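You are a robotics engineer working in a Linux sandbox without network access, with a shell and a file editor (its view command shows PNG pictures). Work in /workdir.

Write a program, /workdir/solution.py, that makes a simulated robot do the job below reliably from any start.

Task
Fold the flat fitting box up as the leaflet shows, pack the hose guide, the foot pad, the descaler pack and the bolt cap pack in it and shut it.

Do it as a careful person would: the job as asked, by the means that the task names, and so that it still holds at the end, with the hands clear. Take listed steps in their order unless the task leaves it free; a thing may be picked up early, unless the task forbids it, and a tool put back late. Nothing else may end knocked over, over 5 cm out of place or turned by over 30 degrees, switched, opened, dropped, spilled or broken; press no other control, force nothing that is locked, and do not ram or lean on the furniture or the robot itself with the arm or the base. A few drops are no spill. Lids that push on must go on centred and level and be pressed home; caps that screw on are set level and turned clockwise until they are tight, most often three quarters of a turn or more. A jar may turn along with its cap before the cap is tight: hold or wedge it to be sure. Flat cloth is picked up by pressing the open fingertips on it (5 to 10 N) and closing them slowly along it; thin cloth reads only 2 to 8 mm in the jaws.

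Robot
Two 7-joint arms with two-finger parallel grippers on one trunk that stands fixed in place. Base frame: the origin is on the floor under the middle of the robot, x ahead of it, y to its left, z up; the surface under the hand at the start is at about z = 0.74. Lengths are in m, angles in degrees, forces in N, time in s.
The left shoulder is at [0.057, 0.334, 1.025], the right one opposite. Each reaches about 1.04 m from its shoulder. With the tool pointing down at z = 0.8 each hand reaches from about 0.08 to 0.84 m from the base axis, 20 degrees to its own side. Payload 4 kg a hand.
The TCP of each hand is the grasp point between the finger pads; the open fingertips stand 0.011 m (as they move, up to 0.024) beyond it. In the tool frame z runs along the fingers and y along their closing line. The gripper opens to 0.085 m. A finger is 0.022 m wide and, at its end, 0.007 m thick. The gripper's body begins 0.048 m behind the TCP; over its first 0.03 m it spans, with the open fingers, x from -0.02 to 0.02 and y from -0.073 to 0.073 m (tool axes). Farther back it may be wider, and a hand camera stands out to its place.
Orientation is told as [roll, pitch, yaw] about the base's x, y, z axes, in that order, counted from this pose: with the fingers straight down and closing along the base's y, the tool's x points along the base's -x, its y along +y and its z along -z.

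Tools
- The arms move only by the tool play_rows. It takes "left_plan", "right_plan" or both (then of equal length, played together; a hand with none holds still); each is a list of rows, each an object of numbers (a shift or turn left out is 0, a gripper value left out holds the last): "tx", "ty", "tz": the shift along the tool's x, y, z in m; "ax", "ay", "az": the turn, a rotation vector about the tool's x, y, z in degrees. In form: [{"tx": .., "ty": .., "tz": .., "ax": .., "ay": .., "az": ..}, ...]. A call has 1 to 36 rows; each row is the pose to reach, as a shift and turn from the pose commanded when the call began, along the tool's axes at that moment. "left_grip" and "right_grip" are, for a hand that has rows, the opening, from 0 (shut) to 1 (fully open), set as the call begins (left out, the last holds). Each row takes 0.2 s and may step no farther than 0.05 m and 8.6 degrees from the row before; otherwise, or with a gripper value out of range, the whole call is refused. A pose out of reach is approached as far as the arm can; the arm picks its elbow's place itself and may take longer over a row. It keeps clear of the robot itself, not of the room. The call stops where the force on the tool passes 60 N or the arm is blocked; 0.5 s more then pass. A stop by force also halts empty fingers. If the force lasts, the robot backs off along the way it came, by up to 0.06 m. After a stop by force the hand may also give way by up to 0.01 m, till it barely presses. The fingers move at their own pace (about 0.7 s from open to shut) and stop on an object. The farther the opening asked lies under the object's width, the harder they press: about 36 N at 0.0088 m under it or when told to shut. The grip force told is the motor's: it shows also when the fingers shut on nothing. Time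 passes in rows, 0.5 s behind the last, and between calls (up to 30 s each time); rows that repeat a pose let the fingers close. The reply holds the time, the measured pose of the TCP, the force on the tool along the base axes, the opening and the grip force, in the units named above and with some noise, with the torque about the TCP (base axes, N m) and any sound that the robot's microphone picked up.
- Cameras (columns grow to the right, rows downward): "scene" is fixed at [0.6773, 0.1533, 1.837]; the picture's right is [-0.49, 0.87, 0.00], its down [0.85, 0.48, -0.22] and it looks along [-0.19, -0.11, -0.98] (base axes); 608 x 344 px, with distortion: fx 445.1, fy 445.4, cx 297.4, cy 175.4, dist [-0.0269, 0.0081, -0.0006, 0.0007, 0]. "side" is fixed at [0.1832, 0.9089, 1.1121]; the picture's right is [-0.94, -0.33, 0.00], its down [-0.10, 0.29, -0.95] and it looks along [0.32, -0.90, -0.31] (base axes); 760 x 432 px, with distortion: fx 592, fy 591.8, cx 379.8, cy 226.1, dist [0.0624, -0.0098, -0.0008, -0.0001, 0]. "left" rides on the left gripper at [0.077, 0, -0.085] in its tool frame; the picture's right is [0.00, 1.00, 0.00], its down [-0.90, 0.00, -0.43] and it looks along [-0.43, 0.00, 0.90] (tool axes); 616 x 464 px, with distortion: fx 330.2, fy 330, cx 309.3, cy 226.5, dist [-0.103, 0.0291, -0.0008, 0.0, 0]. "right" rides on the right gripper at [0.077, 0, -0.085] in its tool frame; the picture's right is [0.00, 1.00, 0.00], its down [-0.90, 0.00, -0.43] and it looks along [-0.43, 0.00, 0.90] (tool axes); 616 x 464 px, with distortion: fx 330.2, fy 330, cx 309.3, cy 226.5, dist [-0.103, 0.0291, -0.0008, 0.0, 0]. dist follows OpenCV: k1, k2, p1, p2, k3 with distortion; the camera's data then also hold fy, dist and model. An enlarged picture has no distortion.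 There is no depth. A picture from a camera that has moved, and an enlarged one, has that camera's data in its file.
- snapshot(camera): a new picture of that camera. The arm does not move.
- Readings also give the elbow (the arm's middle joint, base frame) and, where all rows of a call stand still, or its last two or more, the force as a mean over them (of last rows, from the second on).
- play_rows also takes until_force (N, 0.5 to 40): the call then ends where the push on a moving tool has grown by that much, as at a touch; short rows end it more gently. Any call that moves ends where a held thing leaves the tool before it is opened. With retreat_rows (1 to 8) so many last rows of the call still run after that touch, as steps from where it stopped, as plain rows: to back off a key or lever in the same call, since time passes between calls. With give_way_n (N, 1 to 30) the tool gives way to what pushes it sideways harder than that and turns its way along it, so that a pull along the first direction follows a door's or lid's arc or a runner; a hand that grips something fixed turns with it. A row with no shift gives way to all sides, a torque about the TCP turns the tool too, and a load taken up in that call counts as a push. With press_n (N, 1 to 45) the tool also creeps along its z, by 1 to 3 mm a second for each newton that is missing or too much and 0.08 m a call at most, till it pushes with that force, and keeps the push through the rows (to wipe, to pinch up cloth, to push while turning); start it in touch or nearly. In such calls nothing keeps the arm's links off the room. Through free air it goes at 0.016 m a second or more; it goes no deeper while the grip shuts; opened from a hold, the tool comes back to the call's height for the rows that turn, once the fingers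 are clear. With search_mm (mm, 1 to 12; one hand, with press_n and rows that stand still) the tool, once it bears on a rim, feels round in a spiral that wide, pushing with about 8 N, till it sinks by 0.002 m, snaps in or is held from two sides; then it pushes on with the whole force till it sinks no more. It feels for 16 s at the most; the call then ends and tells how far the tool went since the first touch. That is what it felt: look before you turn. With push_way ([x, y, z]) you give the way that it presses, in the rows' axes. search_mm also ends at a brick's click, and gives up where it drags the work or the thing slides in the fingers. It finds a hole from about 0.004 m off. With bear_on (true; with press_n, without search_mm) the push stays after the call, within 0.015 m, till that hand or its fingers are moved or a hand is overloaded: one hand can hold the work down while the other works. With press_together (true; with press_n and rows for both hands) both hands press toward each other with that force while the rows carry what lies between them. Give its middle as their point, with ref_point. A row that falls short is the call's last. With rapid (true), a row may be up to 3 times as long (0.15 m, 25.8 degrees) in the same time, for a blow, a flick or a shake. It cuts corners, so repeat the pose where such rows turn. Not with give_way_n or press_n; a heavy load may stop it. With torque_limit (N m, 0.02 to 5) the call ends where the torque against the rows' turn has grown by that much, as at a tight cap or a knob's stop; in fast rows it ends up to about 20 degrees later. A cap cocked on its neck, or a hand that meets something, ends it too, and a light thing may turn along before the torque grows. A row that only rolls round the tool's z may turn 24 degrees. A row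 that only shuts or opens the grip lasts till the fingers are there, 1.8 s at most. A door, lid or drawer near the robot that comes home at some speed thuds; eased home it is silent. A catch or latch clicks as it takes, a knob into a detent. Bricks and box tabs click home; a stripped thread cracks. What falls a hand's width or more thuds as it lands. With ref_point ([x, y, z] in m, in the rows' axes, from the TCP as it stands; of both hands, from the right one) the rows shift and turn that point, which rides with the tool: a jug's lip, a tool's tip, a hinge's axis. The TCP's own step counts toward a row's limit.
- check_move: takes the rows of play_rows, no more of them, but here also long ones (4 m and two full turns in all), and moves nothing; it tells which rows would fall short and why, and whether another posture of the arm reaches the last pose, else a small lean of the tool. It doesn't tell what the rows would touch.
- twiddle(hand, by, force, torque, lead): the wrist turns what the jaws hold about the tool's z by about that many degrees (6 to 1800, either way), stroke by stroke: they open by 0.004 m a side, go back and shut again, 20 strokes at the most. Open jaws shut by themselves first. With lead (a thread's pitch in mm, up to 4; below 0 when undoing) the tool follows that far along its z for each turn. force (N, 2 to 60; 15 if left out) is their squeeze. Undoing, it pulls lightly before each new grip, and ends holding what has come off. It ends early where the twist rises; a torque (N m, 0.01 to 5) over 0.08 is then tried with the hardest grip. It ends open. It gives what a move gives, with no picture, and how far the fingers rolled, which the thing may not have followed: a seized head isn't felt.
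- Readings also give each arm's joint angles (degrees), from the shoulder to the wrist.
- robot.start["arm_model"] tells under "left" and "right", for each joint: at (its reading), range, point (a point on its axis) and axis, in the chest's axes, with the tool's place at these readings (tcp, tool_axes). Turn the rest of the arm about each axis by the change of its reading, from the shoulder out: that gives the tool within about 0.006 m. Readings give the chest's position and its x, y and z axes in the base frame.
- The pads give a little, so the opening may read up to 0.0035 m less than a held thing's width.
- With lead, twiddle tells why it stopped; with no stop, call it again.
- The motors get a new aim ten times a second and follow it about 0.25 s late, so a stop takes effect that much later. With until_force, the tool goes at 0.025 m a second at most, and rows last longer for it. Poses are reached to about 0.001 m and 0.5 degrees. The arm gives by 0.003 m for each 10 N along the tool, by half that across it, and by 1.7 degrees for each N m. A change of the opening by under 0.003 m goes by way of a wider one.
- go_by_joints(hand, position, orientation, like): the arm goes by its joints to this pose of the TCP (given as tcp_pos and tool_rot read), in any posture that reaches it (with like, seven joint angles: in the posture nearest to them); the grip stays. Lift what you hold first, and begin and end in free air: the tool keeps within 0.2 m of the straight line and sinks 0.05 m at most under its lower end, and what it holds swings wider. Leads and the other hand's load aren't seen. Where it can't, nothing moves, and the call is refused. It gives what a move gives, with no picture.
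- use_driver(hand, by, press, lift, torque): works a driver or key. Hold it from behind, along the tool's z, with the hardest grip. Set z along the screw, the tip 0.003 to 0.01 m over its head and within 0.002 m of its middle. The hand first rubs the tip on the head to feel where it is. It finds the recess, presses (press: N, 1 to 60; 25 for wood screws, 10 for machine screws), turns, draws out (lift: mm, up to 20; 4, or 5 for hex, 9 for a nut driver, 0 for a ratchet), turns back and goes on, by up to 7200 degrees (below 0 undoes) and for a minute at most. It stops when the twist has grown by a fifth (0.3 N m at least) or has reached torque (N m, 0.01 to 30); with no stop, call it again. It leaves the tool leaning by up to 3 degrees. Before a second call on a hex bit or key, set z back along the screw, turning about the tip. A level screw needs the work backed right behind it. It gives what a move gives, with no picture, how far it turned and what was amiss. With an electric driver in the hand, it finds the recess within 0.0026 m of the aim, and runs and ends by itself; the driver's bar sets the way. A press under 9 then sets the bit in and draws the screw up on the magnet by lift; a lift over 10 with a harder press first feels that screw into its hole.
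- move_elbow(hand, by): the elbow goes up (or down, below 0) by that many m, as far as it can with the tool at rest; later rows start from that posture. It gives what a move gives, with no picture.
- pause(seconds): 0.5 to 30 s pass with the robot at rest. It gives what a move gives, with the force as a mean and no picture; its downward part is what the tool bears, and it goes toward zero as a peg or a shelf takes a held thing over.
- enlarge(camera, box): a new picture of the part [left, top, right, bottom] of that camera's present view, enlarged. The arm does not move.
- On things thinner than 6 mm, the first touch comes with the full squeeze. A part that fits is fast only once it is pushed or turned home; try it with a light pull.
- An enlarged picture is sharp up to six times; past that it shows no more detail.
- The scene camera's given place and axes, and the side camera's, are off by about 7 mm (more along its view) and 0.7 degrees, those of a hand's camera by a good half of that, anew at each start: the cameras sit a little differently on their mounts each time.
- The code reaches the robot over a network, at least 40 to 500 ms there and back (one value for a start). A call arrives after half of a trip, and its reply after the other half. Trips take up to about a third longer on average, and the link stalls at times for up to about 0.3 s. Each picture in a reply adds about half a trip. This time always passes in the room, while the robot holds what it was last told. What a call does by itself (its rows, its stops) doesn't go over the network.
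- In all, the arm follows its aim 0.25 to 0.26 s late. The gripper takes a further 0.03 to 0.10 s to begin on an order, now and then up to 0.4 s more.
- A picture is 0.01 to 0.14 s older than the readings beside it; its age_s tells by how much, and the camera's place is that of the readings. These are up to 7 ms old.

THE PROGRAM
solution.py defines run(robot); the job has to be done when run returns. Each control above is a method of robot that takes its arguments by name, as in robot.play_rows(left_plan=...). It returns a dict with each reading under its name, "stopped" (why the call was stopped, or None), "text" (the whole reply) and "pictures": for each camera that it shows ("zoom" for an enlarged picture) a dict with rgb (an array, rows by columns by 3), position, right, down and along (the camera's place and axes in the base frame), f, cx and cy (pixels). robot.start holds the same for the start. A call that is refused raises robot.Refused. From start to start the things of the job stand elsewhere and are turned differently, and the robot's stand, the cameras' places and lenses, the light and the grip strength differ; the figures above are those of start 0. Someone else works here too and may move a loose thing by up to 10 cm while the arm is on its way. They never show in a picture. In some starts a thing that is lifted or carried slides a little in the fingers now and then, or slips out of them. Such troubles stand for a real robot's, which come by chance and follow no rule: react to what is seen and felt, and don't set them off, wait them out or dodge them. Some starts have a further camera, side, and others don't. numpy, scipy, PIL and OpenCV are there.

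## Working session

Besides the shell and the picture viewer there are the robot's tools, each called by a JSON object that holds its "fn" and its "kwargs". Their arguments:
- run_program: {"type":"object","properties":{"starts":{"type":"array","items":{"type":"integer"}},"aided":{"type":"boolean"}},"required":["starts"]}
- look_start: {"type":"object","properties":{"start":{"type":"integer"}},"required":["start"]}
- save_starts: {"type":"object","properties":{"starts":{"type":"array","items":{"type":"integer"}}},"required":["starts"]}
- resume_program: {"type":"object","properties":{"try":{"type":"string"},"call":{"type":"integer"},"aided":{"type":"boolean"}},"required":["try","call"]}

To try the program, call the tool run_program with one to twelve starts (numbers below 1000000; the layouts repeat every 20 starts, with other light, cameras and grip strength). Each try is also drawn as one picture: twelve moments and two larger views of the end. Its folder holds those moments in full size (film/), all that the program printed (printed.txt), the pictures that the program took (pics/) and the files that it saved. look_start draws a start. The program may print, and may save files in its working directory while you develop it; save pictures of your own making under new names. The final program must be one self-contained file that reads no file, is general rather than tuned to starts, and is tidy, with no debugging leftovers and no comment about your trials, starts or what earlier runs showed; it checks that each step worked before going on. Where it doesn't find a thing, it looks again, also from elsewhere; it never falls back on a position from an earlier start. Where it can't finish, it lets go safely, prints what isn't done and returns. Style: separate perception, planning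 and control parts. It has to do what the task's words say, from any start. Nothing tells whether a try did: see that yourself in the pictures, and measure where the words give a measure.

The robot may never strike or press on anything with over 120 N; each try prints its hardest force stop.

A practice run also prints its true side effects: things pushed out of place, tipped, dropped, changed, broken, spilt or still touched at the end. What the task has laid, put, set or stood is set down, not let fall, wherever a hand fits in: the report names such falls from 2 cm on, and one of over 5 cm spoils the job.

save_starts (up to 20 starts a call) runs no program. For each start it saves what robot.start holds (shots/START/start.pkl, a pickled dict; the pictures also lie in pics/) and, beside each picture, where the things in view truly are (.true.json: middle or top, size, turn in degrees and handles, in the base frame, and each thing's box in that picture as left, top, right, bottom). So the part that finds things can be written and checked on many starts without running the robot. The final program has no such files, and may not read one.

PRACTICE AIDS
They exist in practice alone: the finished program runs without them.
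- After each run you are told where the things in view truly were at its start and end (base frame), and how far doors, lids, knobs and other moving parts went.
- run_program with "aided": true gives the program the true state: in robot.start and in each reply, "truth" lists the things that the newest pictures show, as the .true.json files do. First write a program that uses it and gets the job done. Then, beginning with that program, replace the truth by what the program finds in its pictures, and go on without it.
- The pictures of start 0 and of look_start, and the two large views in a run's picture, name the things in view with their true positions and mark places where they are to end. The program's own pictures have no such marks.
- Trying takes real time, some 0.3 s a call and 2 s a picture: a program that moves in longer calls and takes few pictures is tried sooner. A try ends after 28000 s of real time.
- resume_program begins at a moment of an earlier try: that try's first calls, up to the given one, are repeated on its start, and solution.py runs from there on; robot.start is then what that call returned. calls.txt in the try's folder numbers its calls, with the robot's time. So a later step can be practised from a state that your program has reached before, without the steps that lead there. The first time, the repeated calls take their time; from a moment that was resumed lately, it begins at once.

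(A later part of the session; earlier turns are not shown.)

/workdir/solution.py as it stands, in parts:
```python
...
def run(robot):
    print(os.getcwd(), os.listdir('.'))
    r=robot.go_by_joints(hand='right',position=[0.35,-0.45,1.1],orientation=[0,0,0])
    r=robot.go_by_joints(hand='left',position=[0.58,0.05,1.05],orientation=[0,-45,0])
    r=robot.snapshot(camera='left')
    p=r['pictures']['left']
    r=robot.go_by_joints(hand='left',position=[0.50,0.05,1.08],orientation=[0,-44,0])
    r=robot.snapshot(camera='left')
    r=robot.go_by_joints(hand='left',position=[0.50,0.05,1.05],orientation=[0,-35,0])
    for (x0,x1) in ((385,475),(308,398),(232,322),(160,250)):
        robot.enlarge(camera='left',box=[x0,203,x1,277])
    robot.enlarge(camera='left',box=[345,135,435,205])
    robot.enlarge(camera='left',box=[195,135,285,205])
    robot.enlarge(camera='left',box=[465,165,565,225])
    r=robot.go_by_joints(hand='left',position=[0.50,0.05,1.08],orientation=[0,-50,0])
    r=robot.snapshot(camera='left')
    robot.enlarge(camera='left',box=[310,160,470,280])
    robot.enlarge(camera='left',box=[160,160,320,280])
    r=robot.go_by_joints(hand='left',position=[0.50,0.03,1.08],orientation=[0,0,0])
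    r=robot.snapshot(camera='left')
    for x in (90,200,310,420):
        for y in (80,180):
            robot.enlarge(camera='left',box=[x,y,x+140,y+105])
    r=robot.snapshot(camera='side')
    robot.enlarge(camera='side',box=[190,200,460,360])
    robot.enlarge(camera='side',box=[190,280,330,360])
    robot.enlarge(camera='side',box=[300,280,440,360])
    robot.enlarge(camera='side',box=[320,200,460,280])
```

{"fn": "run_program", "kwargs": {"starts": [0], "aided": true}}

```text
start 0: the program ran to its end; ended at 18 s after 32 calls; force stops 0; side effects: none; picture: runs/003_start0/film.png
truly, at the start (base frame, m): flat fitting box middle [0.544, 0.112, 0.75], turned -177.0 degrees; hose guide middle [0.635, 0.36, 0.757], turned -113.0 degrees; flat fitting box inside top [0.544, 0.11, 0.752], turned -177.0 degrees; foot pad middle [0.516, 0.437, 0.757], turned 99.0 degrees; descaler pack middle [0.615, -0.373, 0.757], turned -59.0 degrees; bolt cap pack middle [0.46, -0.355, 0.757], turned 102.0 degrees; flat fitting box inner wall middle [0.535, 0.279, 0.75], turned to -0.0 degrees (shut 90.0, open 0.0); flat fitting box wall top middle [0.537, 0.25, 0.75], turned to -0.0 degrees (shut 90.0, open 0.0); flat fitting box right front ear middle [0.423, 0.213, 0.75], turned to -0.0 degrees (shut 90.0, open 0.0); flat fitting box front wall middle [0.538, 0.22, 0.75], turned to -0.0 degrees (shut 90.0, open 0.0); flat fitting box right side middle [0.428, 0.106, 0.75], turned to -0.0 degrees (shut 90.0, open 0.0); flat fitting box left front ear middle [0.654, 0.225, 0.75], turned to -0.0 degrees (shut 90.0, open 0.0); flat fitting box right lid wing middle [0.45, -0.108, 0.75], turned to 0.0 degrees (shut 90.0, open 0.0); flat fitting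 box left side middle [0.659, 0.118, 0.75], turned to -0.0 degrees (shut 90.0, open 0.0); flat fitting box lid flap middle [0.56, -0.197, 0.75], turned to 0.0 degrees (shut 90.0, open 0.0); flat fitting box lid middle [0.555, -0.099, 0.75], turned to 0.0 degrees (shut 90.0, open 0.0)
truly, at the end (base frame, m): flat fitting box middle [0.544, 0.112, 0.75], turned -177.0 degrees; hose guide middle [0.635, 0.36, 0.757], turned -113.0 degrees; flat fitting box inside top [0.544, 0.11, 0.752], turned -177.0 degrees; foot pad middle [0.516, 0.437, 0.757], turned 99.0 degrees; descaler pack middle [0.615, -0.373, 0.757], turned -59.0 degrees; bolt cap pack middle [0.46, -0.355, 0.757], turned 102.0 degrees; flat fitting box back wall middle [0.549, 0.004, 0.75], turned to -0.0 degrees (shut 90.0, open 0.0); flat fitting box right back ear middle [0.434, -0.002, 0.75], turned to 0.0 degrees (shut 90.0, open 0.0); flat fitting box right side middle [0.428, 0.106, 0.75], turned to -0.0 degrees (shut 90.0, open 0.0); flat fitting box lid middle [0.555, -0.099, 0.75], turned to 0.0 degrees (shut 90.0, open 0.0); flat fitting box right lid wing middle [0.45, -0.108, 0.75], turned to 0.0 degrees (shut 90.0, open 0.0); fitting box kit board middle [0.637, 0.048, 0.744], turned -87.0 degrees; flat fitting box left back ear middle [0.665, 0.01, 0.75], turned to 0.0 degrees (shut 90.0, open 0.0); flat fitting box left side middle [0.659, 0.118, 0.75], turned to -0.0 degrees (shut 90.0, open 0.0); flat fitting box front wall middle [0.538, 0.22, 0.75], turned to -0.0 degrees (shut 90.0, open 0.0); flat fitting box right front ear middle [0.423, 0.213, 0.75], turned to -0.0 degrees (shut 90.0, open 0.0)
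truly, parts that move: flat fitting box inner wall turns from 90 (shut) to 0 (open) degrees: -0 at the start, -0 to -0 on the way, -0 at the end; flat fitting box wall top turns from 90 (shut) to 0 (open) degrees: -0 at the start, -0 to -0 on the way, -0 at the end; flat fitting box right front ear turns from 90 (shut) to 0 (open) degrees: -0 at the start, -0 to -0 on the way, -0 at the end; flat fitting box front wall turns from 90 (shut) to 0 (open) degrees: -0 at the start, -0 to -0 on the way, -0 at the end; flat fitting box right side turns from 90 (shut) to 0 (open) degrees: -0 at the start, -0 to -0 on the way, -0 at the end; flat fitting box left front ear turns from 90 (shut) to 0 (open) degrees: -0 at the start, -0 to -0 on the way, -0 at the end; flat fitting box right lid wing turns from 90 (shut) to 0 (open) degrees: 0 at the start, 0 to 0 on the way, 0 at the end; flat fitting box left side turns from 90 (shut) to 0 (open) degrees: -0 at the start, -0 to -0 on the way, -0 at the end
/workdir/runs/003_start0 ['.link', 'solution.py', 'printed.txt', 'pics']
```

```bash
cd /workdir; ls runs/003_start0/pics/*.png; cat > mont.py <<'EOF'
import sys,cv2,numpy as np
def mont(files,out,cols=3,w=None,rot=False):
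    ims=[cv2.imread(f) for f in files]
    if rot: ims=[i[::-1,::-1].copy() for i in ims]
    W=w or max(i.shape[1] for i in ims)
    ims=[cv2.resize(i,(W,int(i.shape[0]*W/i.shape[1])),interpolation=cv2.INTER_AREA if W<i.shape[1] else cv2.INTER_CUBIC) for i in ims]
    H=max(i.shape[0] for i in ims)
    for i,f in zip(ims,files): cv2.putText(i,f.split('/')[-1],(4,14),0,0.5,(0,255,255),1)
    ims=[np.pad(i,((0,H-i.shape[0]),(0,0),(0,0))) for i in ims]
    while len(ims)%cols: ims.append(np.zeros_like(ims[0]))
    cv2.imwrite(out,np.vstack([np.hstack(ims[r:r+cols]) for r in range(0,len(ims),cols)]))
if __name__=='__main__':
    a=sys.argv[1:]
    rot='-r' in a
    a=[x for x in a if x!='-r']
    mont(a[3:],a[0],int(a[1]),int(a[2]) or None,rot)
EOF
cd runs/003_start0/pics; python3 /workdir/mont.py /workdir/pics/m.png 3 0 -r $(ls *.png | sed -n '7,16p')
```

```text
runs/003_start0/pics/000_left.png
runs/003_start0/pics/000_right.png
runs/003_start0/pics/000_scene.png
runs/003_start0/pics/000_side.png
runs/003_start0/pics/004_left.png
runs/003_start0/pics/006_left.png
runs/003_start0/pics/008_zoom.png
runs/003_start0/pics/009_zoom.png
runs/003_start0/pics/010_zoom.png
runs/003_start0/pics/011_zoom.png
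runs/003_start0/pics/012_zoom.png
runs/003_start0/pics/013_zoom.png
runs/003_start0/pics/014_zoom.png
runs/003_start0/pics/017_left.png
runs/003_start0/pics/018_zoom.png
runs/003_start0/pics/019_zoom.png
runs/003_start0/pics/021_left.png
runs/003_start0/pics/022_zoom.png
runs/003_start0/pics/023_zoom.png
runs/003_start0/pics/024_zoom.png
runs/003_start0/pics/025_zoom.png
runs/003_start0/pics/026_zoom.png
runs/003_start0/pics/027_zoom.png
runs/003_start0/pics/028_zoom.png
runs/003_start0/pics/029_zoom.png
runs/003_start0/pics/030_side.png
runs/003_start0/pics/031_zoom.png
runs/003_start0/pics/033_zoom.png
runs/003_start0/pics/034_zoom.png
runs/003_start0/pics/035_zoom.png
```

View /workdir/pics/m.png

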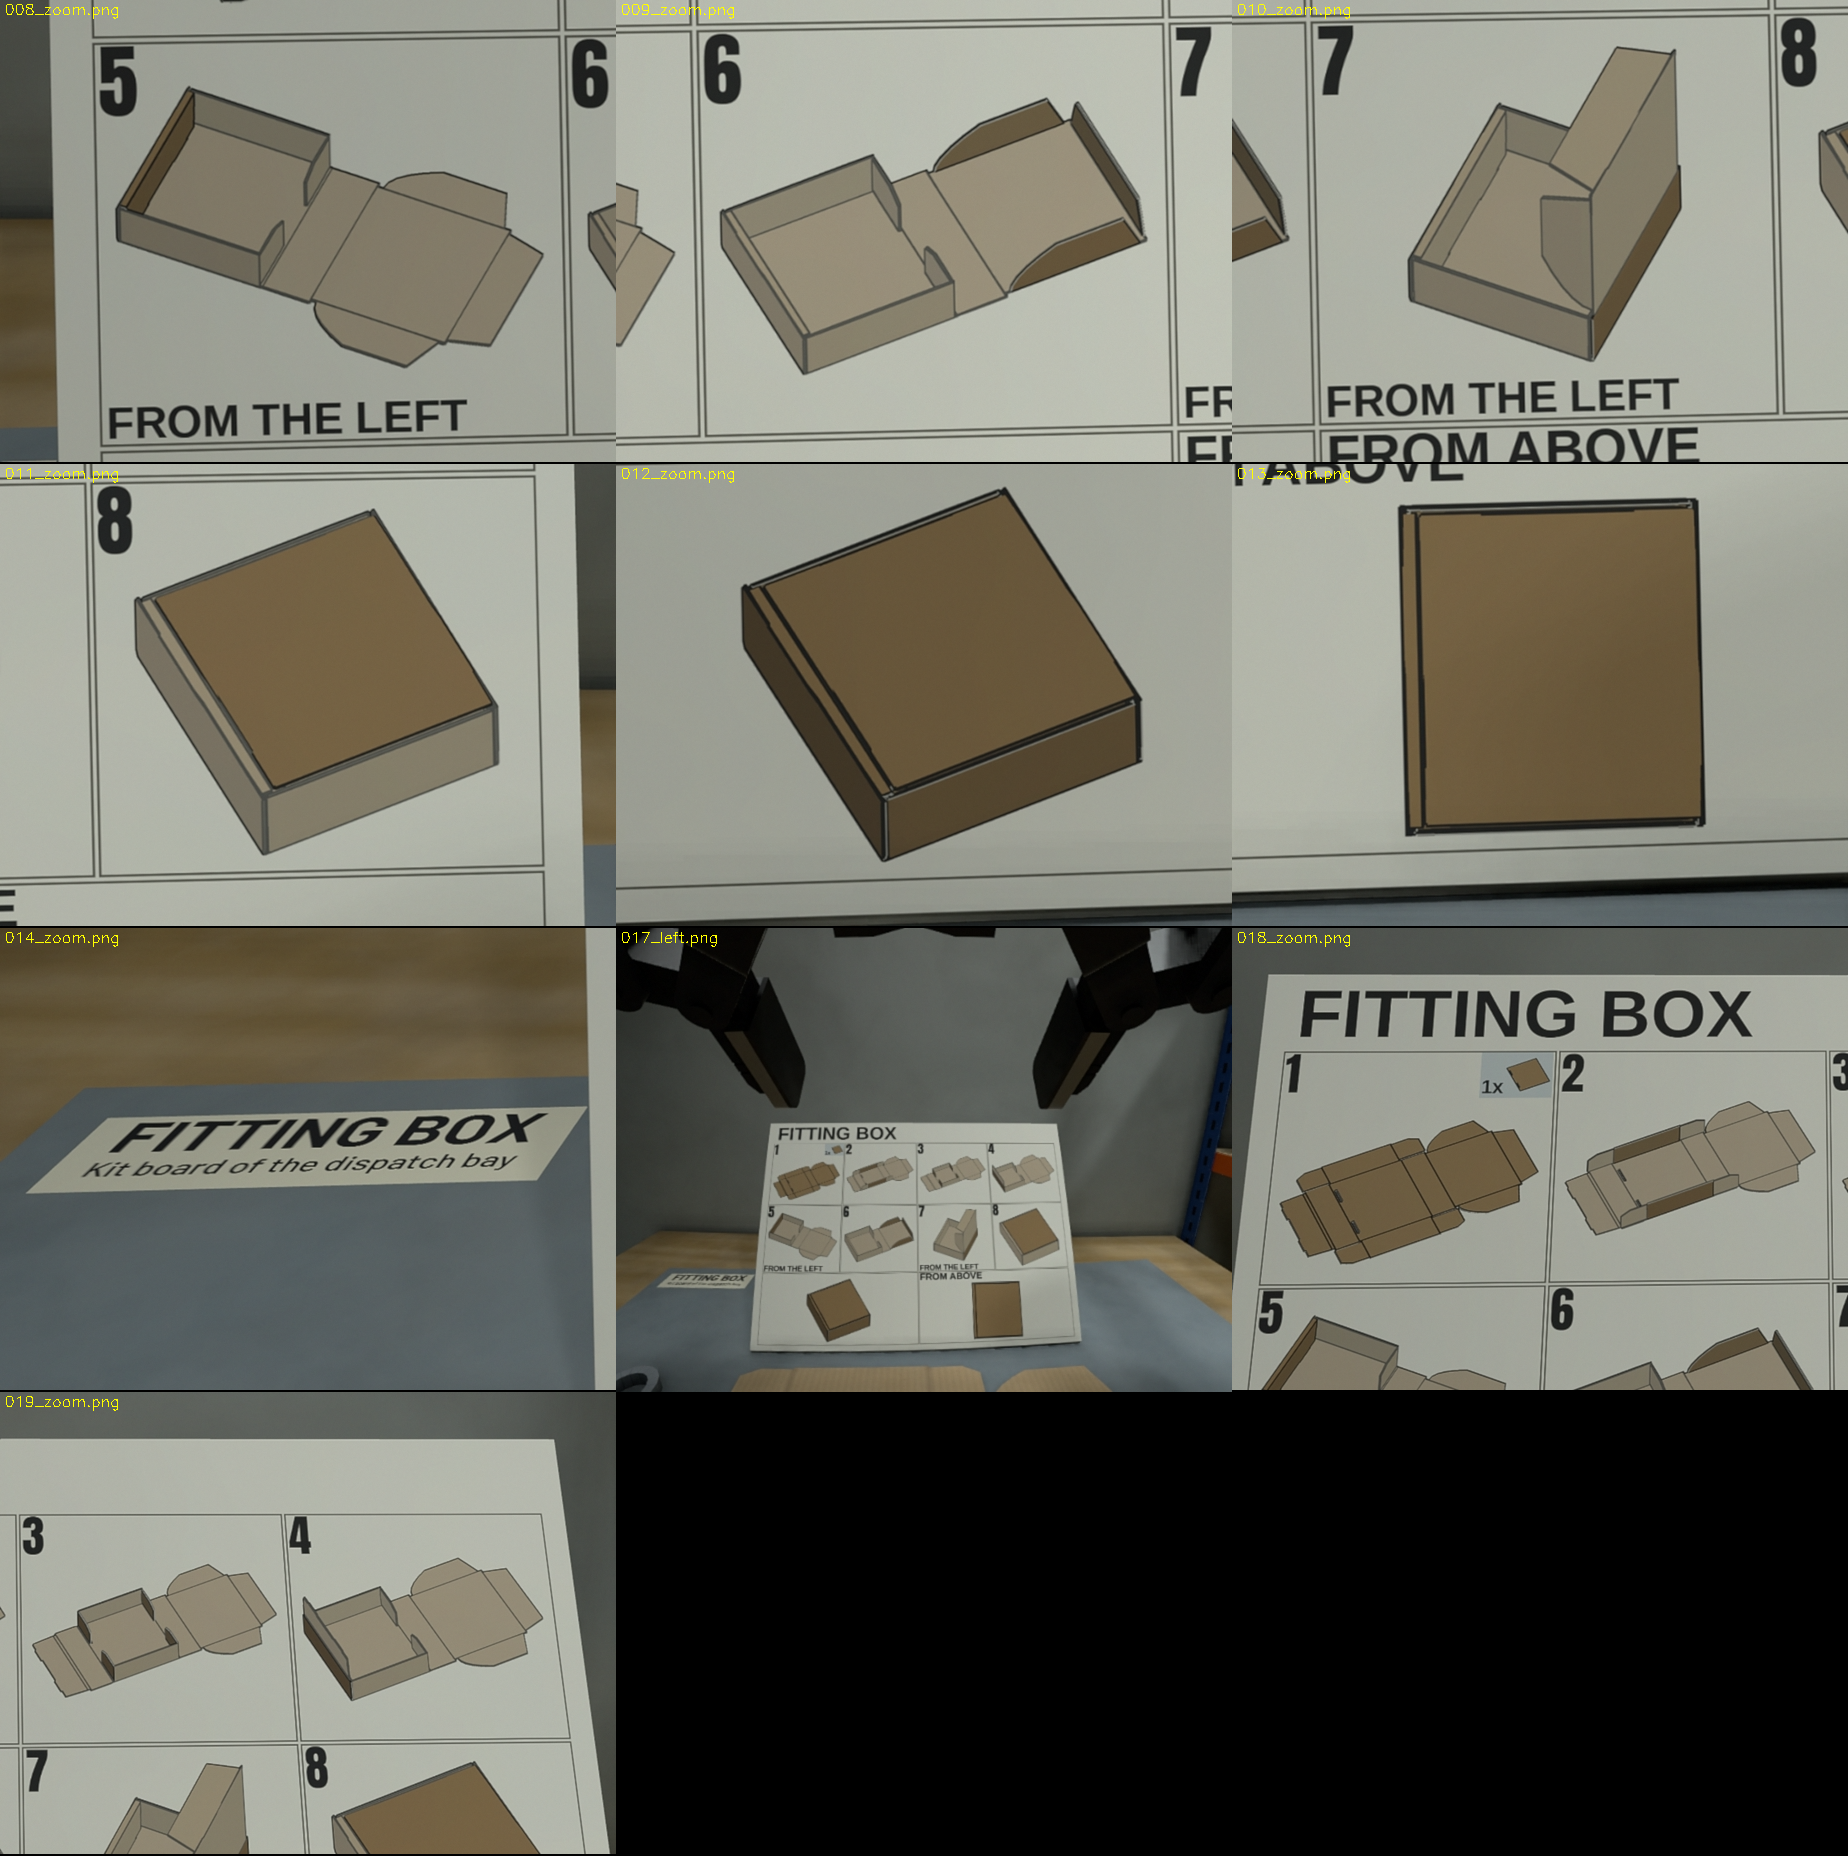

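```bash
cd /workdir/runs/003_start0/pics; python3 /workdir/mont.py /workdir/pics/m.png 4 480 022_zoom.png 024_zoom.png 026_zoom.png 028_zoom.png 023_zoom.png 025_zoom.png 027_zoom.png 029_zoom.png; python3 /workdir/mont.py /workdir/pics/m2.png 2 0 031_zoom.png 033_zoom.png 034_zoom.png 035_zoom.png
```

```text
(no output)
```

View /workdir/pics/m.png

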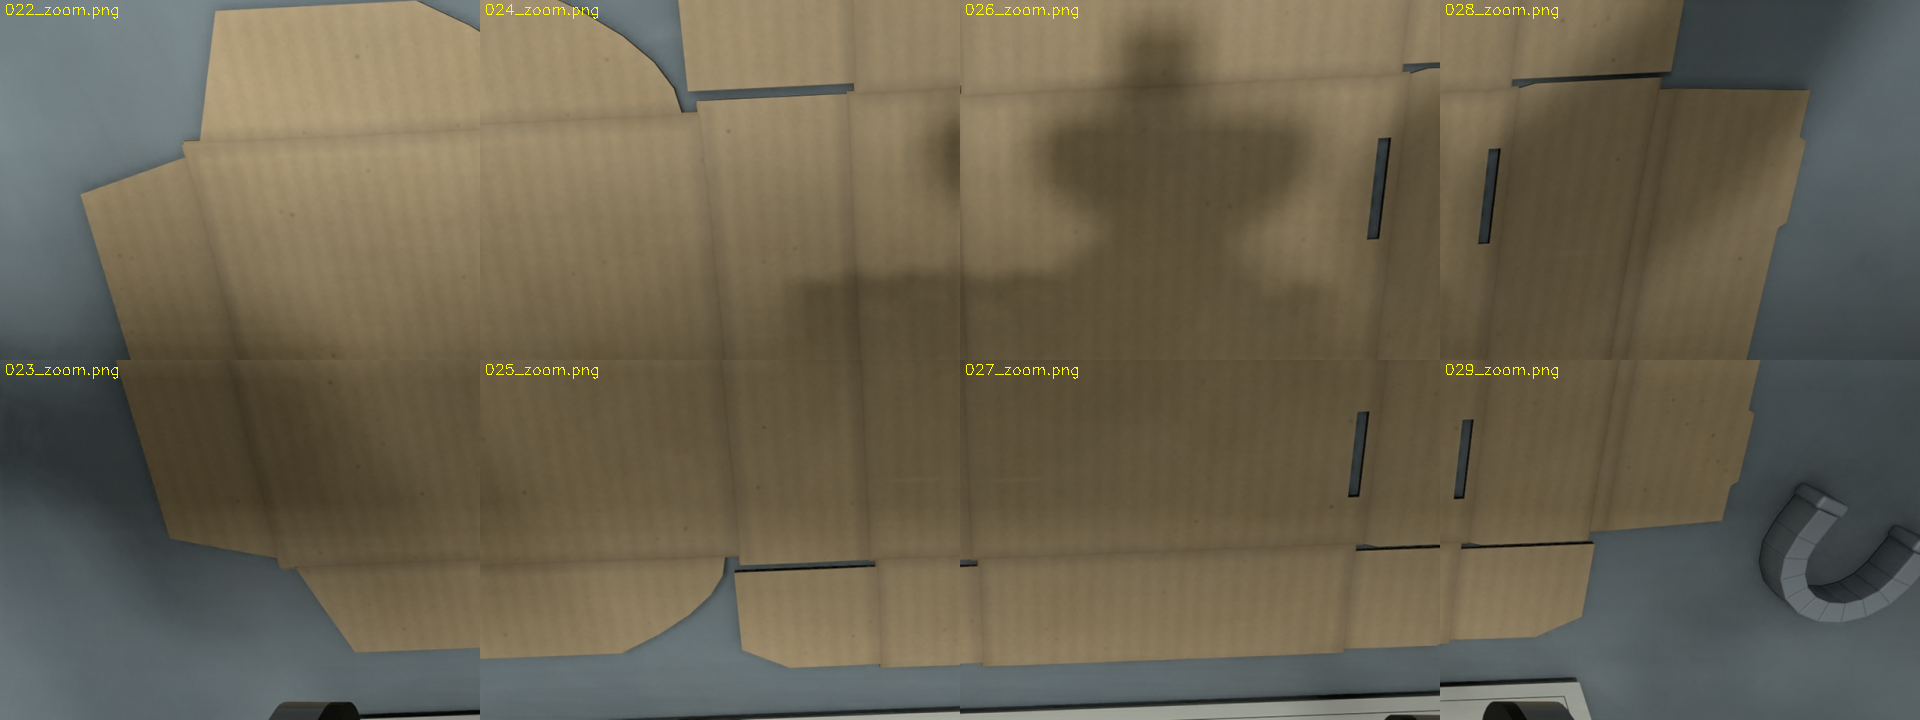

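View /workdir/pics/m2.png

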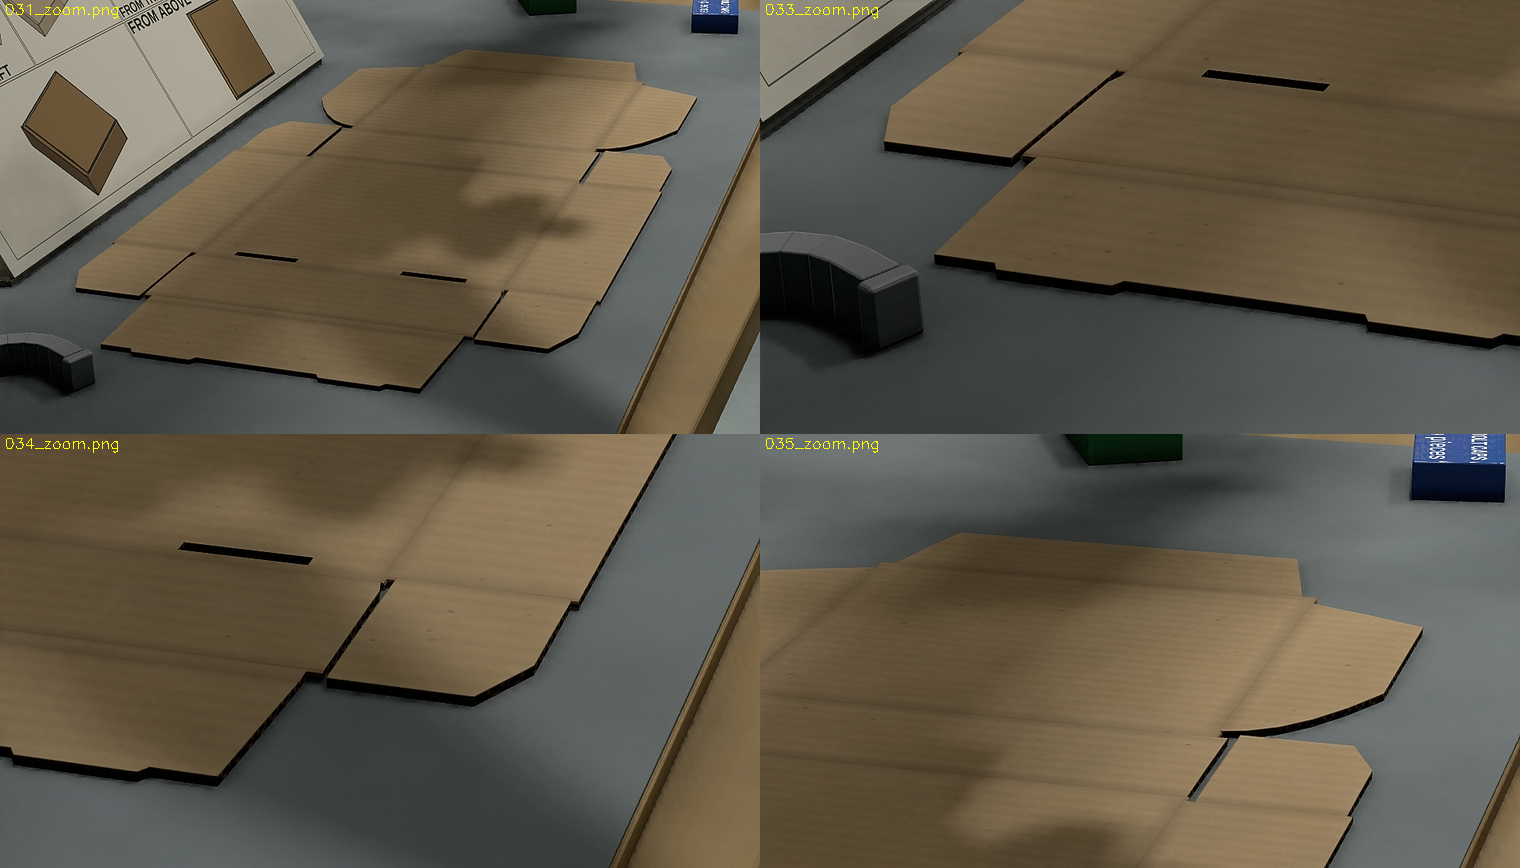

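```bash
cd /workdir; cat > geo.py <<'EOF'
import json,glob,numpy as np,cv2
from collections import defaultdict
A=defaultdict(lambda: defaultdict(list))
for i in range(20):
    T={}
    for f in glob.glob(f'shots/{i}/pics/*.true.json'):
        for t in json.load(open(f))['things']: T[t['name']]=t
    b=T['flat fitting box']; c=np.array(b['centre'][:2])
    far=T.get('flat fitting box lid flap') or T['flat fitting box lid']
    d=c-np.array(far['centre'][:2]); a=np.arctan2(d[1],d[0])-np.pi/2
    R=np.array([[np.cos(a),np.sin(a)],[-np.sin(a),np.cos(a)]])
    for n,t in T.items():
        if 'box' in n or 'leaflet' in n:
            for k in('centre','pivot','top'):
                if k in t: A[n][k].append(R@(np.array(t[k][:2])-c))
            if 'handles' in t: A[n]['h'].append(R@(np.array(t['handles'][0][:2])-c))
            if 'leaflet' in n or 'board' in n: print(i,t,R@(np.array(t['centre'][:2])-c))
for n,d in A.items():
    print(n,{k:(np.round(np.mean(v,0)*1000,1).tolist(),len(v)) for k,v in d.items()})
def proj(c,P):
    d=P-np.array(c['position'])
    z=d@np.array(c['along']);x=d@np.array(c['right'])/z;y=d@np.array(c['down'])/z
    if 'dist' in c:
        k1,k2,p1,p2,k3=c['dist'];r2=x*x+y*y;g=1+k1*r2+k2*r2*r2
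        x,y=x*g+2*p1*x*y+p2*(r2+2*x*x),y*g+p1*(r2+2*y*y)+2*p2*x*y
    return c['f']*x+c['cx'],c.get('fy',c['f'])*y+c['cy']
a=np.radians(3.0);s=0.0003
U,V=np.meshgrid(np.arange(-0.16,0.16,s),np.arange(-0.35,0.22,s),indexing='ij')
P=np.stack([0.544+U*np.cos(a)-V*np.sin(a),0.112+U*np.sin(a)+V*np.cos(a),U*0+0.752],-1)
out=np.zeros(U.shape+(3,),np.uint8)
for n in ['021_left']+[f'0{k}_zoom' for k in range(22,30)]:
    c=json.load(open(f'runs/003_start0/pics/{n}.json'));im=cv2.imread(f'runs/003_start0/pics/{n}.png')
    x,y=proj(c,P);o=cv2.remap(im,x.astype('f4'),y.astype('f4'),cv2.INTER_LINEAR)
    m=(x>2)&(y>2)&(x<im.shape[1]-2)&(y<im.shape[0]-2);out[m]=o[m]
for u in range(-150,160,10):
    r=int((u/1000+0.16)/s);cv2.line(out,(0,r),(8,r),(0,255,255));cv2.putText(out,str(u),(10,r+4),0,0.35,(0,255,255))
for v in range(-340,220,20):
    r=int((v/1000+0.35)/s);cv2.line(out,(r,0),(r,8),(0,255,255));cv2.putText(out,str(v),(r-12,20),0,0.35,(0,255,255))
cv2.imwrite('pics/ortho.png',out)
EOF
python3 geo.py
```

```text
1 {'name': 'fitting box kit board', 'centre': [0.64, 0.031, 0.744], 'size': [0.9, 0.54, 0.009], 'yaw': -90.0, 'tilt': 0, 'foot_top_z': [0.74, 0.749], 'box': [-12, 95, 544, 391]} [ 0.09  -0.068]
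4 {'name': 'leaflet', 'centre': [0.706, -0.081, 0.882], 'size': [0.42, 0.193, 0.265], 'yaw': -94.0, 'tilt': 0, 'foot_top_z': [0.749, 1.014], 'box': [-14, 242, 320, 475]} [ 0.26024435 -0.06851187]
4 {'name': 'fitting box kit board', 'centre': [0.536, -0.07, 0.744], 'size': [0.9, 0.54, 0.009], 'yaw': -94.0, 'tilt': 0, 'foot_top_z': [0.74, 0.749], 'box': [-12, -15, 556, 353]} [ 0.08988974 -0.06906399]
9 {'name': 'leaflet', 'centre': [0.705, 0.065, 0.882], 'size': [0.42, 0.193, 0.265], 'yaw': -93.0, 'tilt': 0, 'foot_top_z': [0.749, 1.014], 'box': [-14, 231, 321, 475]} [ 0.26062514 -0.06844368]
10 {'name': 'fitting box kit board', 'centre': [0.541, 0.135, 0.744], 'size': [0.9, 0.54, 0.009], 'yaw': -93.0, 'tilt': 0, 'foot_top_z': [0.74, 0.749], 'box': [-11, -20, 459, 368]} [ 0.08965982 -0.06845522]
15 {'name': 'fitting box kit board', 'centre': [0.515, 0.097, 0.744], 'size': [0.9, 0.54, 0.009], 'yaw': -88.0, 'tilt': 0, 'foot_top_z': [0.74, 0.749], 'box': [-13, -23, 329, 319]} [ 0.09062868 -0.06826744]
flat fitting box {'centre': ([0.0, 0.0], 20)}
flat fitting box inside {'top': ([-0.0, -1.7], 20)}
flat fitting box inner wall {'centre': ([-0.1, 167.6], 18), 'pivot': ([-0.2, 141.4], 18), 'h': ([-0.0, 185.6], 18)}
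flat fitting box wall top {'centre': ([-0.1, 138.0], 18), 'pivot': ([-0.1, 134.5], 18)}
flat fitting box right front ear {'centre': ([-115.6, 107.3], 10), 'pivot': ([-116.3, 77.9], 10), 'h': ([-111.3, 130.0], 10)}
flat fitting box front wall {'centre': ([-0.1, 108.3], 16), 'pivot': ([-0.1, 81.5], 16)}
flat fitting box right side {'centre': ([-115.7, 0.0], 3), 'pivot': ([-89.1, -0.1], 3)}
flat fitting box left front ear {'centre': ([115.4, 107.4], 10), 'pivot': ([116.1, 78.2], 10), 'h': ([105.0, 130.0], 10)}
flat fitting box right lid wing {'centre': ([-105.0, -214.6], 20), 'pivot': ([-84.6, -211.4], 20), 'h': ([-121.5, -227.0], 20)}
flat fitting box left side {'centre': ([115.4, -0.0], 3), 'pivot': ([89.1, -0.5], 3)}
flat fitting box lid flap {'centre': ([-0.0, -309.6], 20), 'pivot': ([0.1, -287.6], 20), 'h': ([0.1, -324.5], 20)}
flat fitting box lid {'centre': ([0.1, -211.3], 20), 'pivot': ([-0.0, -134.6], 20)}
flat fitting box back wall {'centre': ([-0.0, -108.3], 19), 'pivot': ([0.0, -81.5], 19)}
flat fitting box left lid wing {'centre': ([104.9, -214.5], 17), 'pivot': ([84.4, -211.3], 17), 'h': ([121.6, -226.9], 17)}
flat fitting box right back ear {'centre': ([-115.5, -107.7], 10), 'pivot': ([-116.2, -78.3], 10), 'h': ([-111.4, -130.2], 10)}
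flat fitting box left back ear {'centre': ([115.4, -107.2], 10), 'pivot': ([116.1, -77.9], 10), 'h': ([104.9, -129.9], 10)}
fitting box kit board {'centre': ([90.0, -68.4], 4)}
leaflet {'centre': ([260.4, -68.5], 2)}
```

View /workdir/pics/ortho.png

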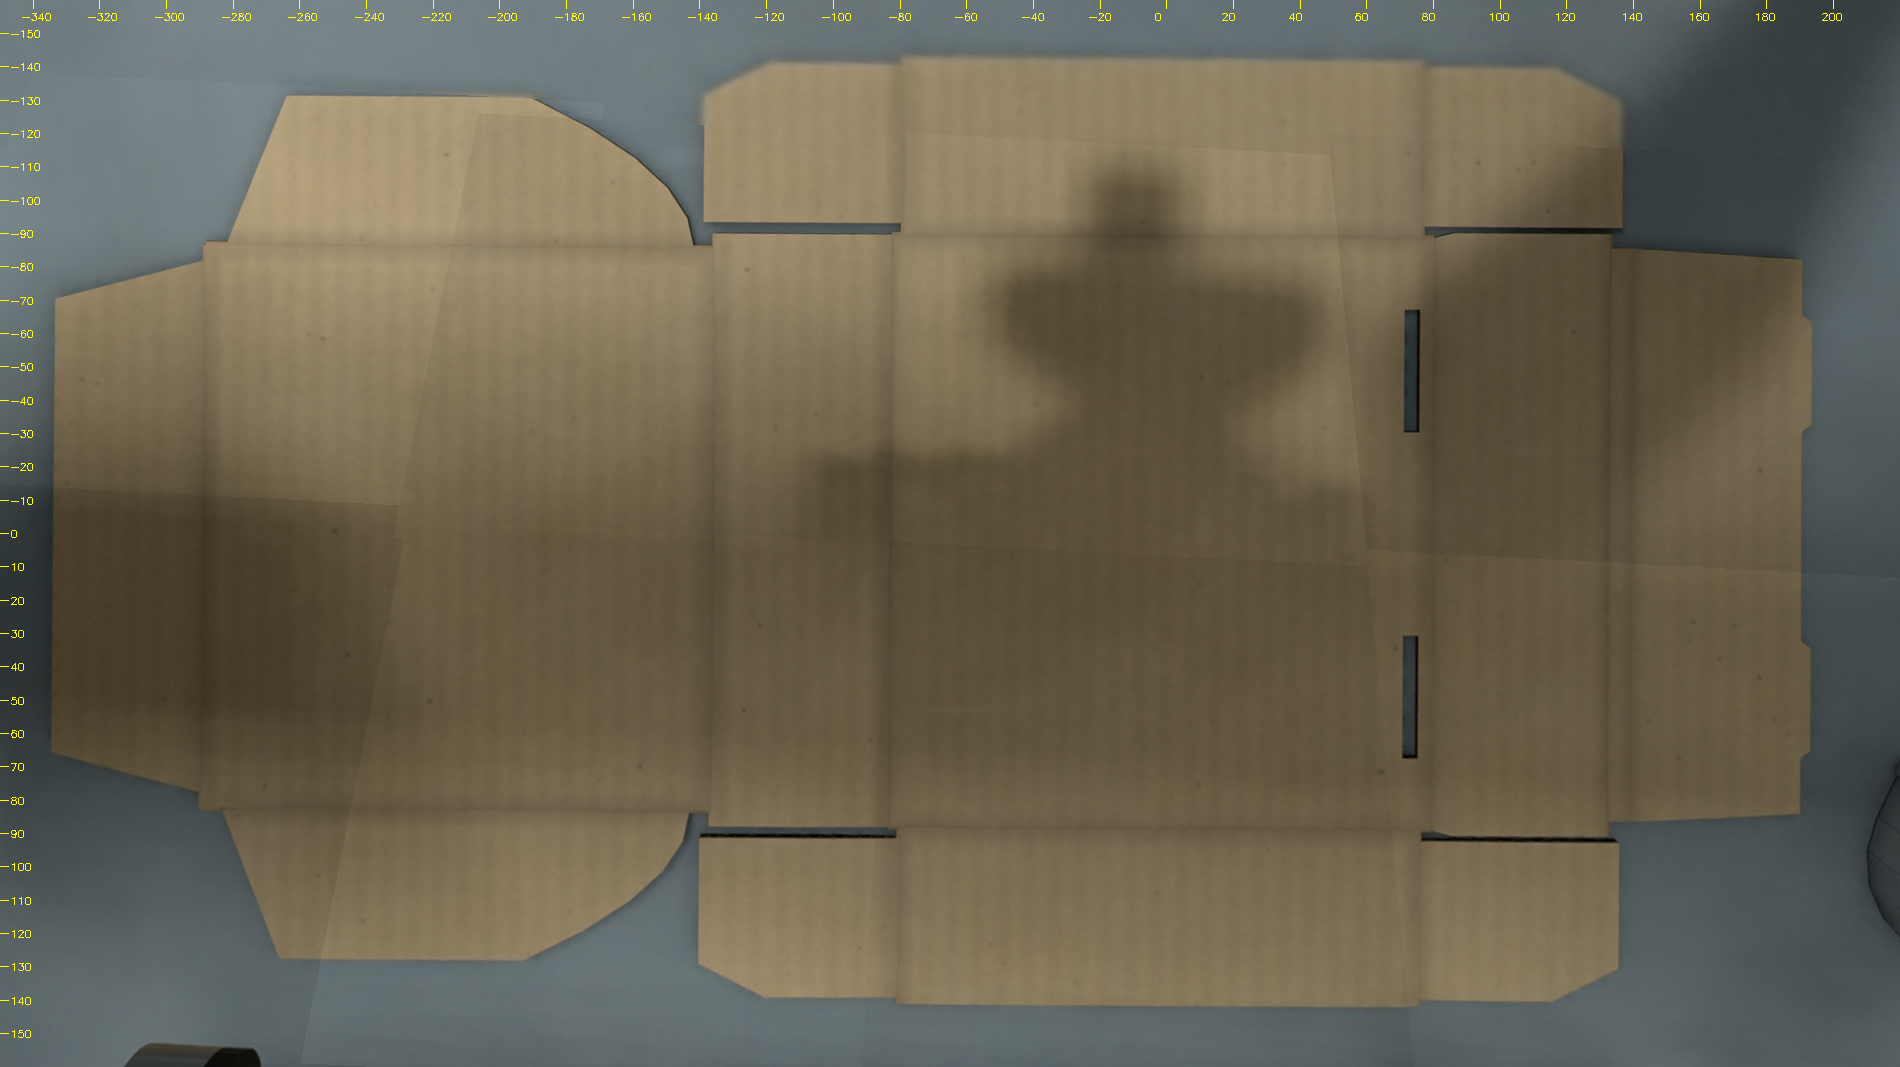

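```bash
mkdir -p /workdir/dev; cd /workdir; cat > dev/lib.py <<'EOF'
import numpy as np, time
from scipy.spatial.transform import Rotation as Rot
R0=np.diag([-1.,1,-1])
def rot(axis,deg):
    a=np.array(axis,float); return Rot.from_rotvec(a/np.linalg.norm(a)*np.radians(deg)).as_matrix()
X,Y,Z=np.eye(3)
def pose(R,p):
    T=np.eye(4);T[:3,:3]=R;T[:3,3]=p;return T
def tiplen(w):
    return 0.011+np.sqrt(0.0575**2-(w/2-0.0057)**2)-0.044
def blend(A,B,s):
    r=Rot.from_matrix(A[:3,:3].T@B[:3,:3]).as_rotvec()
    return pose(A[:3,:3]@Rot.from_rotvec(r*s).as_matrix(),A[:3,3]+(B[:3,3]-A[:3,3])*s)
def gap(A,B):
    return np.linalg.norm(A[:3,3]-B[:3,3]),np.degrees(Rot.from_matrix(A[:3,:3].T@B[:3,:3]).magnitude())
class Rig:
    def __init__(s,robot):
        s.r=robot;s.cmd={};s.meas={};s.F={};s.W={};s.truth={};s.note(robot.start)
        s.cmd=dict(s.meas); s.B=np.eye(4); s.t0=time.time()
    def note(s,r):
        s.last=r
        for h in('left','right'):
            if h+'_tcp_pos' in r:
                s.meas[h]=pose(Rot.from_euler('xyz',r[h+'_tool_rot'],degrees=True).as_matrix()@R0,r[h+'_tcp_pos'])
                s.F[h]=np.array(r[h+'_wrist_force']);s.W[h]=r[h+'_gripper_width']
        s.fresh=set()
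        for t in r.get('truth',[]) or []: s.truth[t['name'].replace('flat fitting box ','')]=t; s.fresh.add(t['name'].replace('flat fitting box ',''))
        return r
    def setbox(s,x=None,y=None,yaw=None):
        if x is None:
            b=s.truth['flat fitting box'];x,y=b['centre'][:2];yaw=b['yaw']-180
        s.B=pose(rot(Z,yaw),[x,y,0.749])
    def T(s,p,roll=0,pitch=0,yaw=0,w=0,off=(0,0,0),R=None):
        """tip point (mm, box frame); orientation: yaw first then tilt about box axes"""
        if R is None: R=rot(X,roll)@rot(Y,pitch)@rot(Z,yaw)@R0
        o=np.array(off)/1000+[0,0,tiplen(w/1000)]
        return s.B@pose(R,np.array(p)/1000-R@o)
    def tip(s,h,cmd=False):
        T=np.linalg.inv(s.B)@(s.cmd if cmd else s.meas)[h]
        return (T[:3,3]+T[:3,2]*tiplen(s.W[h]))*1000
    def resync(s,h):
        T=s.meas[h].copy();f=T[:3,:3].T@s.F[h]
        if np.linalg.norm(f)>2: T[:3,3]-=T[:3,:3]@(f*[0.00015,0.00015,0.0003])
        s.cmd[h]=T
    def go(s,left=None,right=None,step=0.04,turn=8,lg=None,rg=None,hold=0,**kw):
        P={h:(p if isinstance(p,list) else [p]) for h,p in(('left',left),('right',right)) if p is not None}
        n=max(len(p) for p in P.values())
        for h in P: P[h]=[s.cmd[h]]+P[h]+[P[h][-1]]*(n-len(P[h]))
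        rows={h:[] for h in P}
        for i in range(n):
            k=max(1,*[int(np.ceil(max(g[0]/step,g[1]/turn)-1e-6)) for g in(gap(P[h][i],P[h][i+1]) for h in P)])
            for h in P: rows[h]+=[blend(P[h][i],P[h][i+1],(j+1)/k) for j in range(k)]
        for h in P: rows[h]+=[rows[h][-1]]*hold
        N=len(rows[h])
        for a in range(0,N,36):
            args=dict(kw)
            for h in P:
                inv=np.linalg.inv(s.cmd[h]);pl=[]
                for T in rows[h][a:a+36]:
                    D=inv@T;rv=Rot.from_matrix(D[:3,:3]).as_rotvec(degrees=True)
                    pl.append(dict(zip(('tx','ty','tz','ax','ay','az'),map(float,[*D[:3,3],*rv]))))
                args[h+'_plan']=pl
                g=lg if h=='left' else rg
                if g is not None and a==0: args[h+'_grip']=float(min(1,g/85))
            r=s.note(s.r.play_rows(**args))
            for h in P:
                s.cmd[h]=rows[h][min(N,a+36)-1]
                if r['stopped'] or 'press_n' in kw or 'give_way_n' in kw or gap(s.cmd[h],s.meas[h])[0]>0.012: s.resync(h)
            if r['stopped']: print('  STOP',r['stopped']);break
        return r
    def jump(s,h,T,like=None):
        e=Rot.from_matrix(T[:3,:3]@R0.T).as_euler('xyz',degrees=True)
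        kw={'like':like} if like is not None else {}
        r=s.note(s.r.go_by_joints(hand=h,position=[float(v) for v in T[:3,3]],orientation=[float(v) for v in e],**kw))
        s.cmd[h]=T; return r
    def rep(s,tag='',names=()):
        o=f"{tag:14s} t={s.last.get('t')} rt={time.time()-s.t0:.0f}"
        for h in('left','right'):
            o+=f" | {h[0]} {np.round(s.tip(h),1)} F{np.round(s.B[:3,:3].T@s.F[h],1)} w{s.W[h]*1000:.1f}"
        print(o)
        if names: s.angles(names)
    def angles(s,names=None):
        o='      '
        for n,t in s.truth.items():
            if n not in s.fresh: continue
            if 'now' in t and (names in(None,True) and abs(t['now'])>0.5 or names not in(None,True) and n in names): o+=f"{n}={t['now']:.0f}; "
        b=s.truth['flat fitting box'];p=np.linalg.inv(s.B)@[*b['centre'],1]
        print(o,'box',np.round(p[:3]*1000,1),b['yaw'],b['tilt'])
    def snap(s,cam='scene'):
        r=s.r.snapshot(camera=cam); 
        if 'truth' in r: 
            l=s.last; s.note(r); s.last=l
        return r['pictures'][cam]
    def zoom(s,cam,p,half=0.12):
        c=s.r.start['pictures'][cam] if cam in s.r.start.get('pictures',{}) else s.cams[cam]
        d=(s.B@[*(np.array(p)/1000),1])[:3]-c['position'];z=d@c['along']
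        x=c['cx']+c['f']*(d@c['right'])/z;y=c['cy']+c['f']*(d@c['down'])/z;r=c['f']*half/z
        H,W=c['rgb'].shape[:2]
        rr=s.r.enlarge(camera=cam,box=[int(max(0,x-r)),int(max(0,y-r*H/W)),int(min(W,x+r)),int(min(H,y+r*H/W))])
        if 'truth' in rr:
            l=s.last; s.note(rr); s.last=l
        return rr['pictures']['zoom']
np.set_printoptions(suppress=True,linewidth=200)
EOF
cat > dev/e1.py <<'EOF'
def run(robot):
    g=Rig(robot);g.setbox()
    r=g.go(left=g.T([30,30,100],roll=-25),right=g.T([-165,-30,100],pitch=-0),lg=0,rg=0)
    print(r['text'],r.keys(),list(r['pictures']))
    g.rep('above')
    g.zoom('side',[-165,-30,160],0.15)
    r=g.go(left=g.T([30,30,15],roll=-25),right=g.T([-165,-30,10]));g.rep('near')
    r=g.go(right=g.T([-165,-30,-5]),step=0.002,until_force=3);g.rep('touch');print(r['text'])
    z0=g.tip('right')[2]
    r=g.go(right=g.T([-165,-30,z0+0.8]));g.rep('up')
    r=g.go(left=[g.cmd['left']]*10,press_n=15,bear_on=True);g.rep('bear');print(r['text'])
    r=g.go(right=g.T([-145,-30,z0+0.8]),step=0.001,until_force=3);g.rep('edge')
    u0=g.tip('right')[0]
    for a in (3,6,10,15,20,30,40,50,60):
        A=np.radians(a)
        g.go(right=g.T([u0+53*(1-np.cos(A))+0.3,-30,z0+0.8+53*np.sin(A)]),step=0.003,hold=2);g.rep(f'a{a}',True)
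        if a in(10,30,60): g.zoom('side',[-100,0,20],0.15);g.angles()
EOF
cat dev/lib.py dev/e1.py > solution.py
```

```text
(no output)
```

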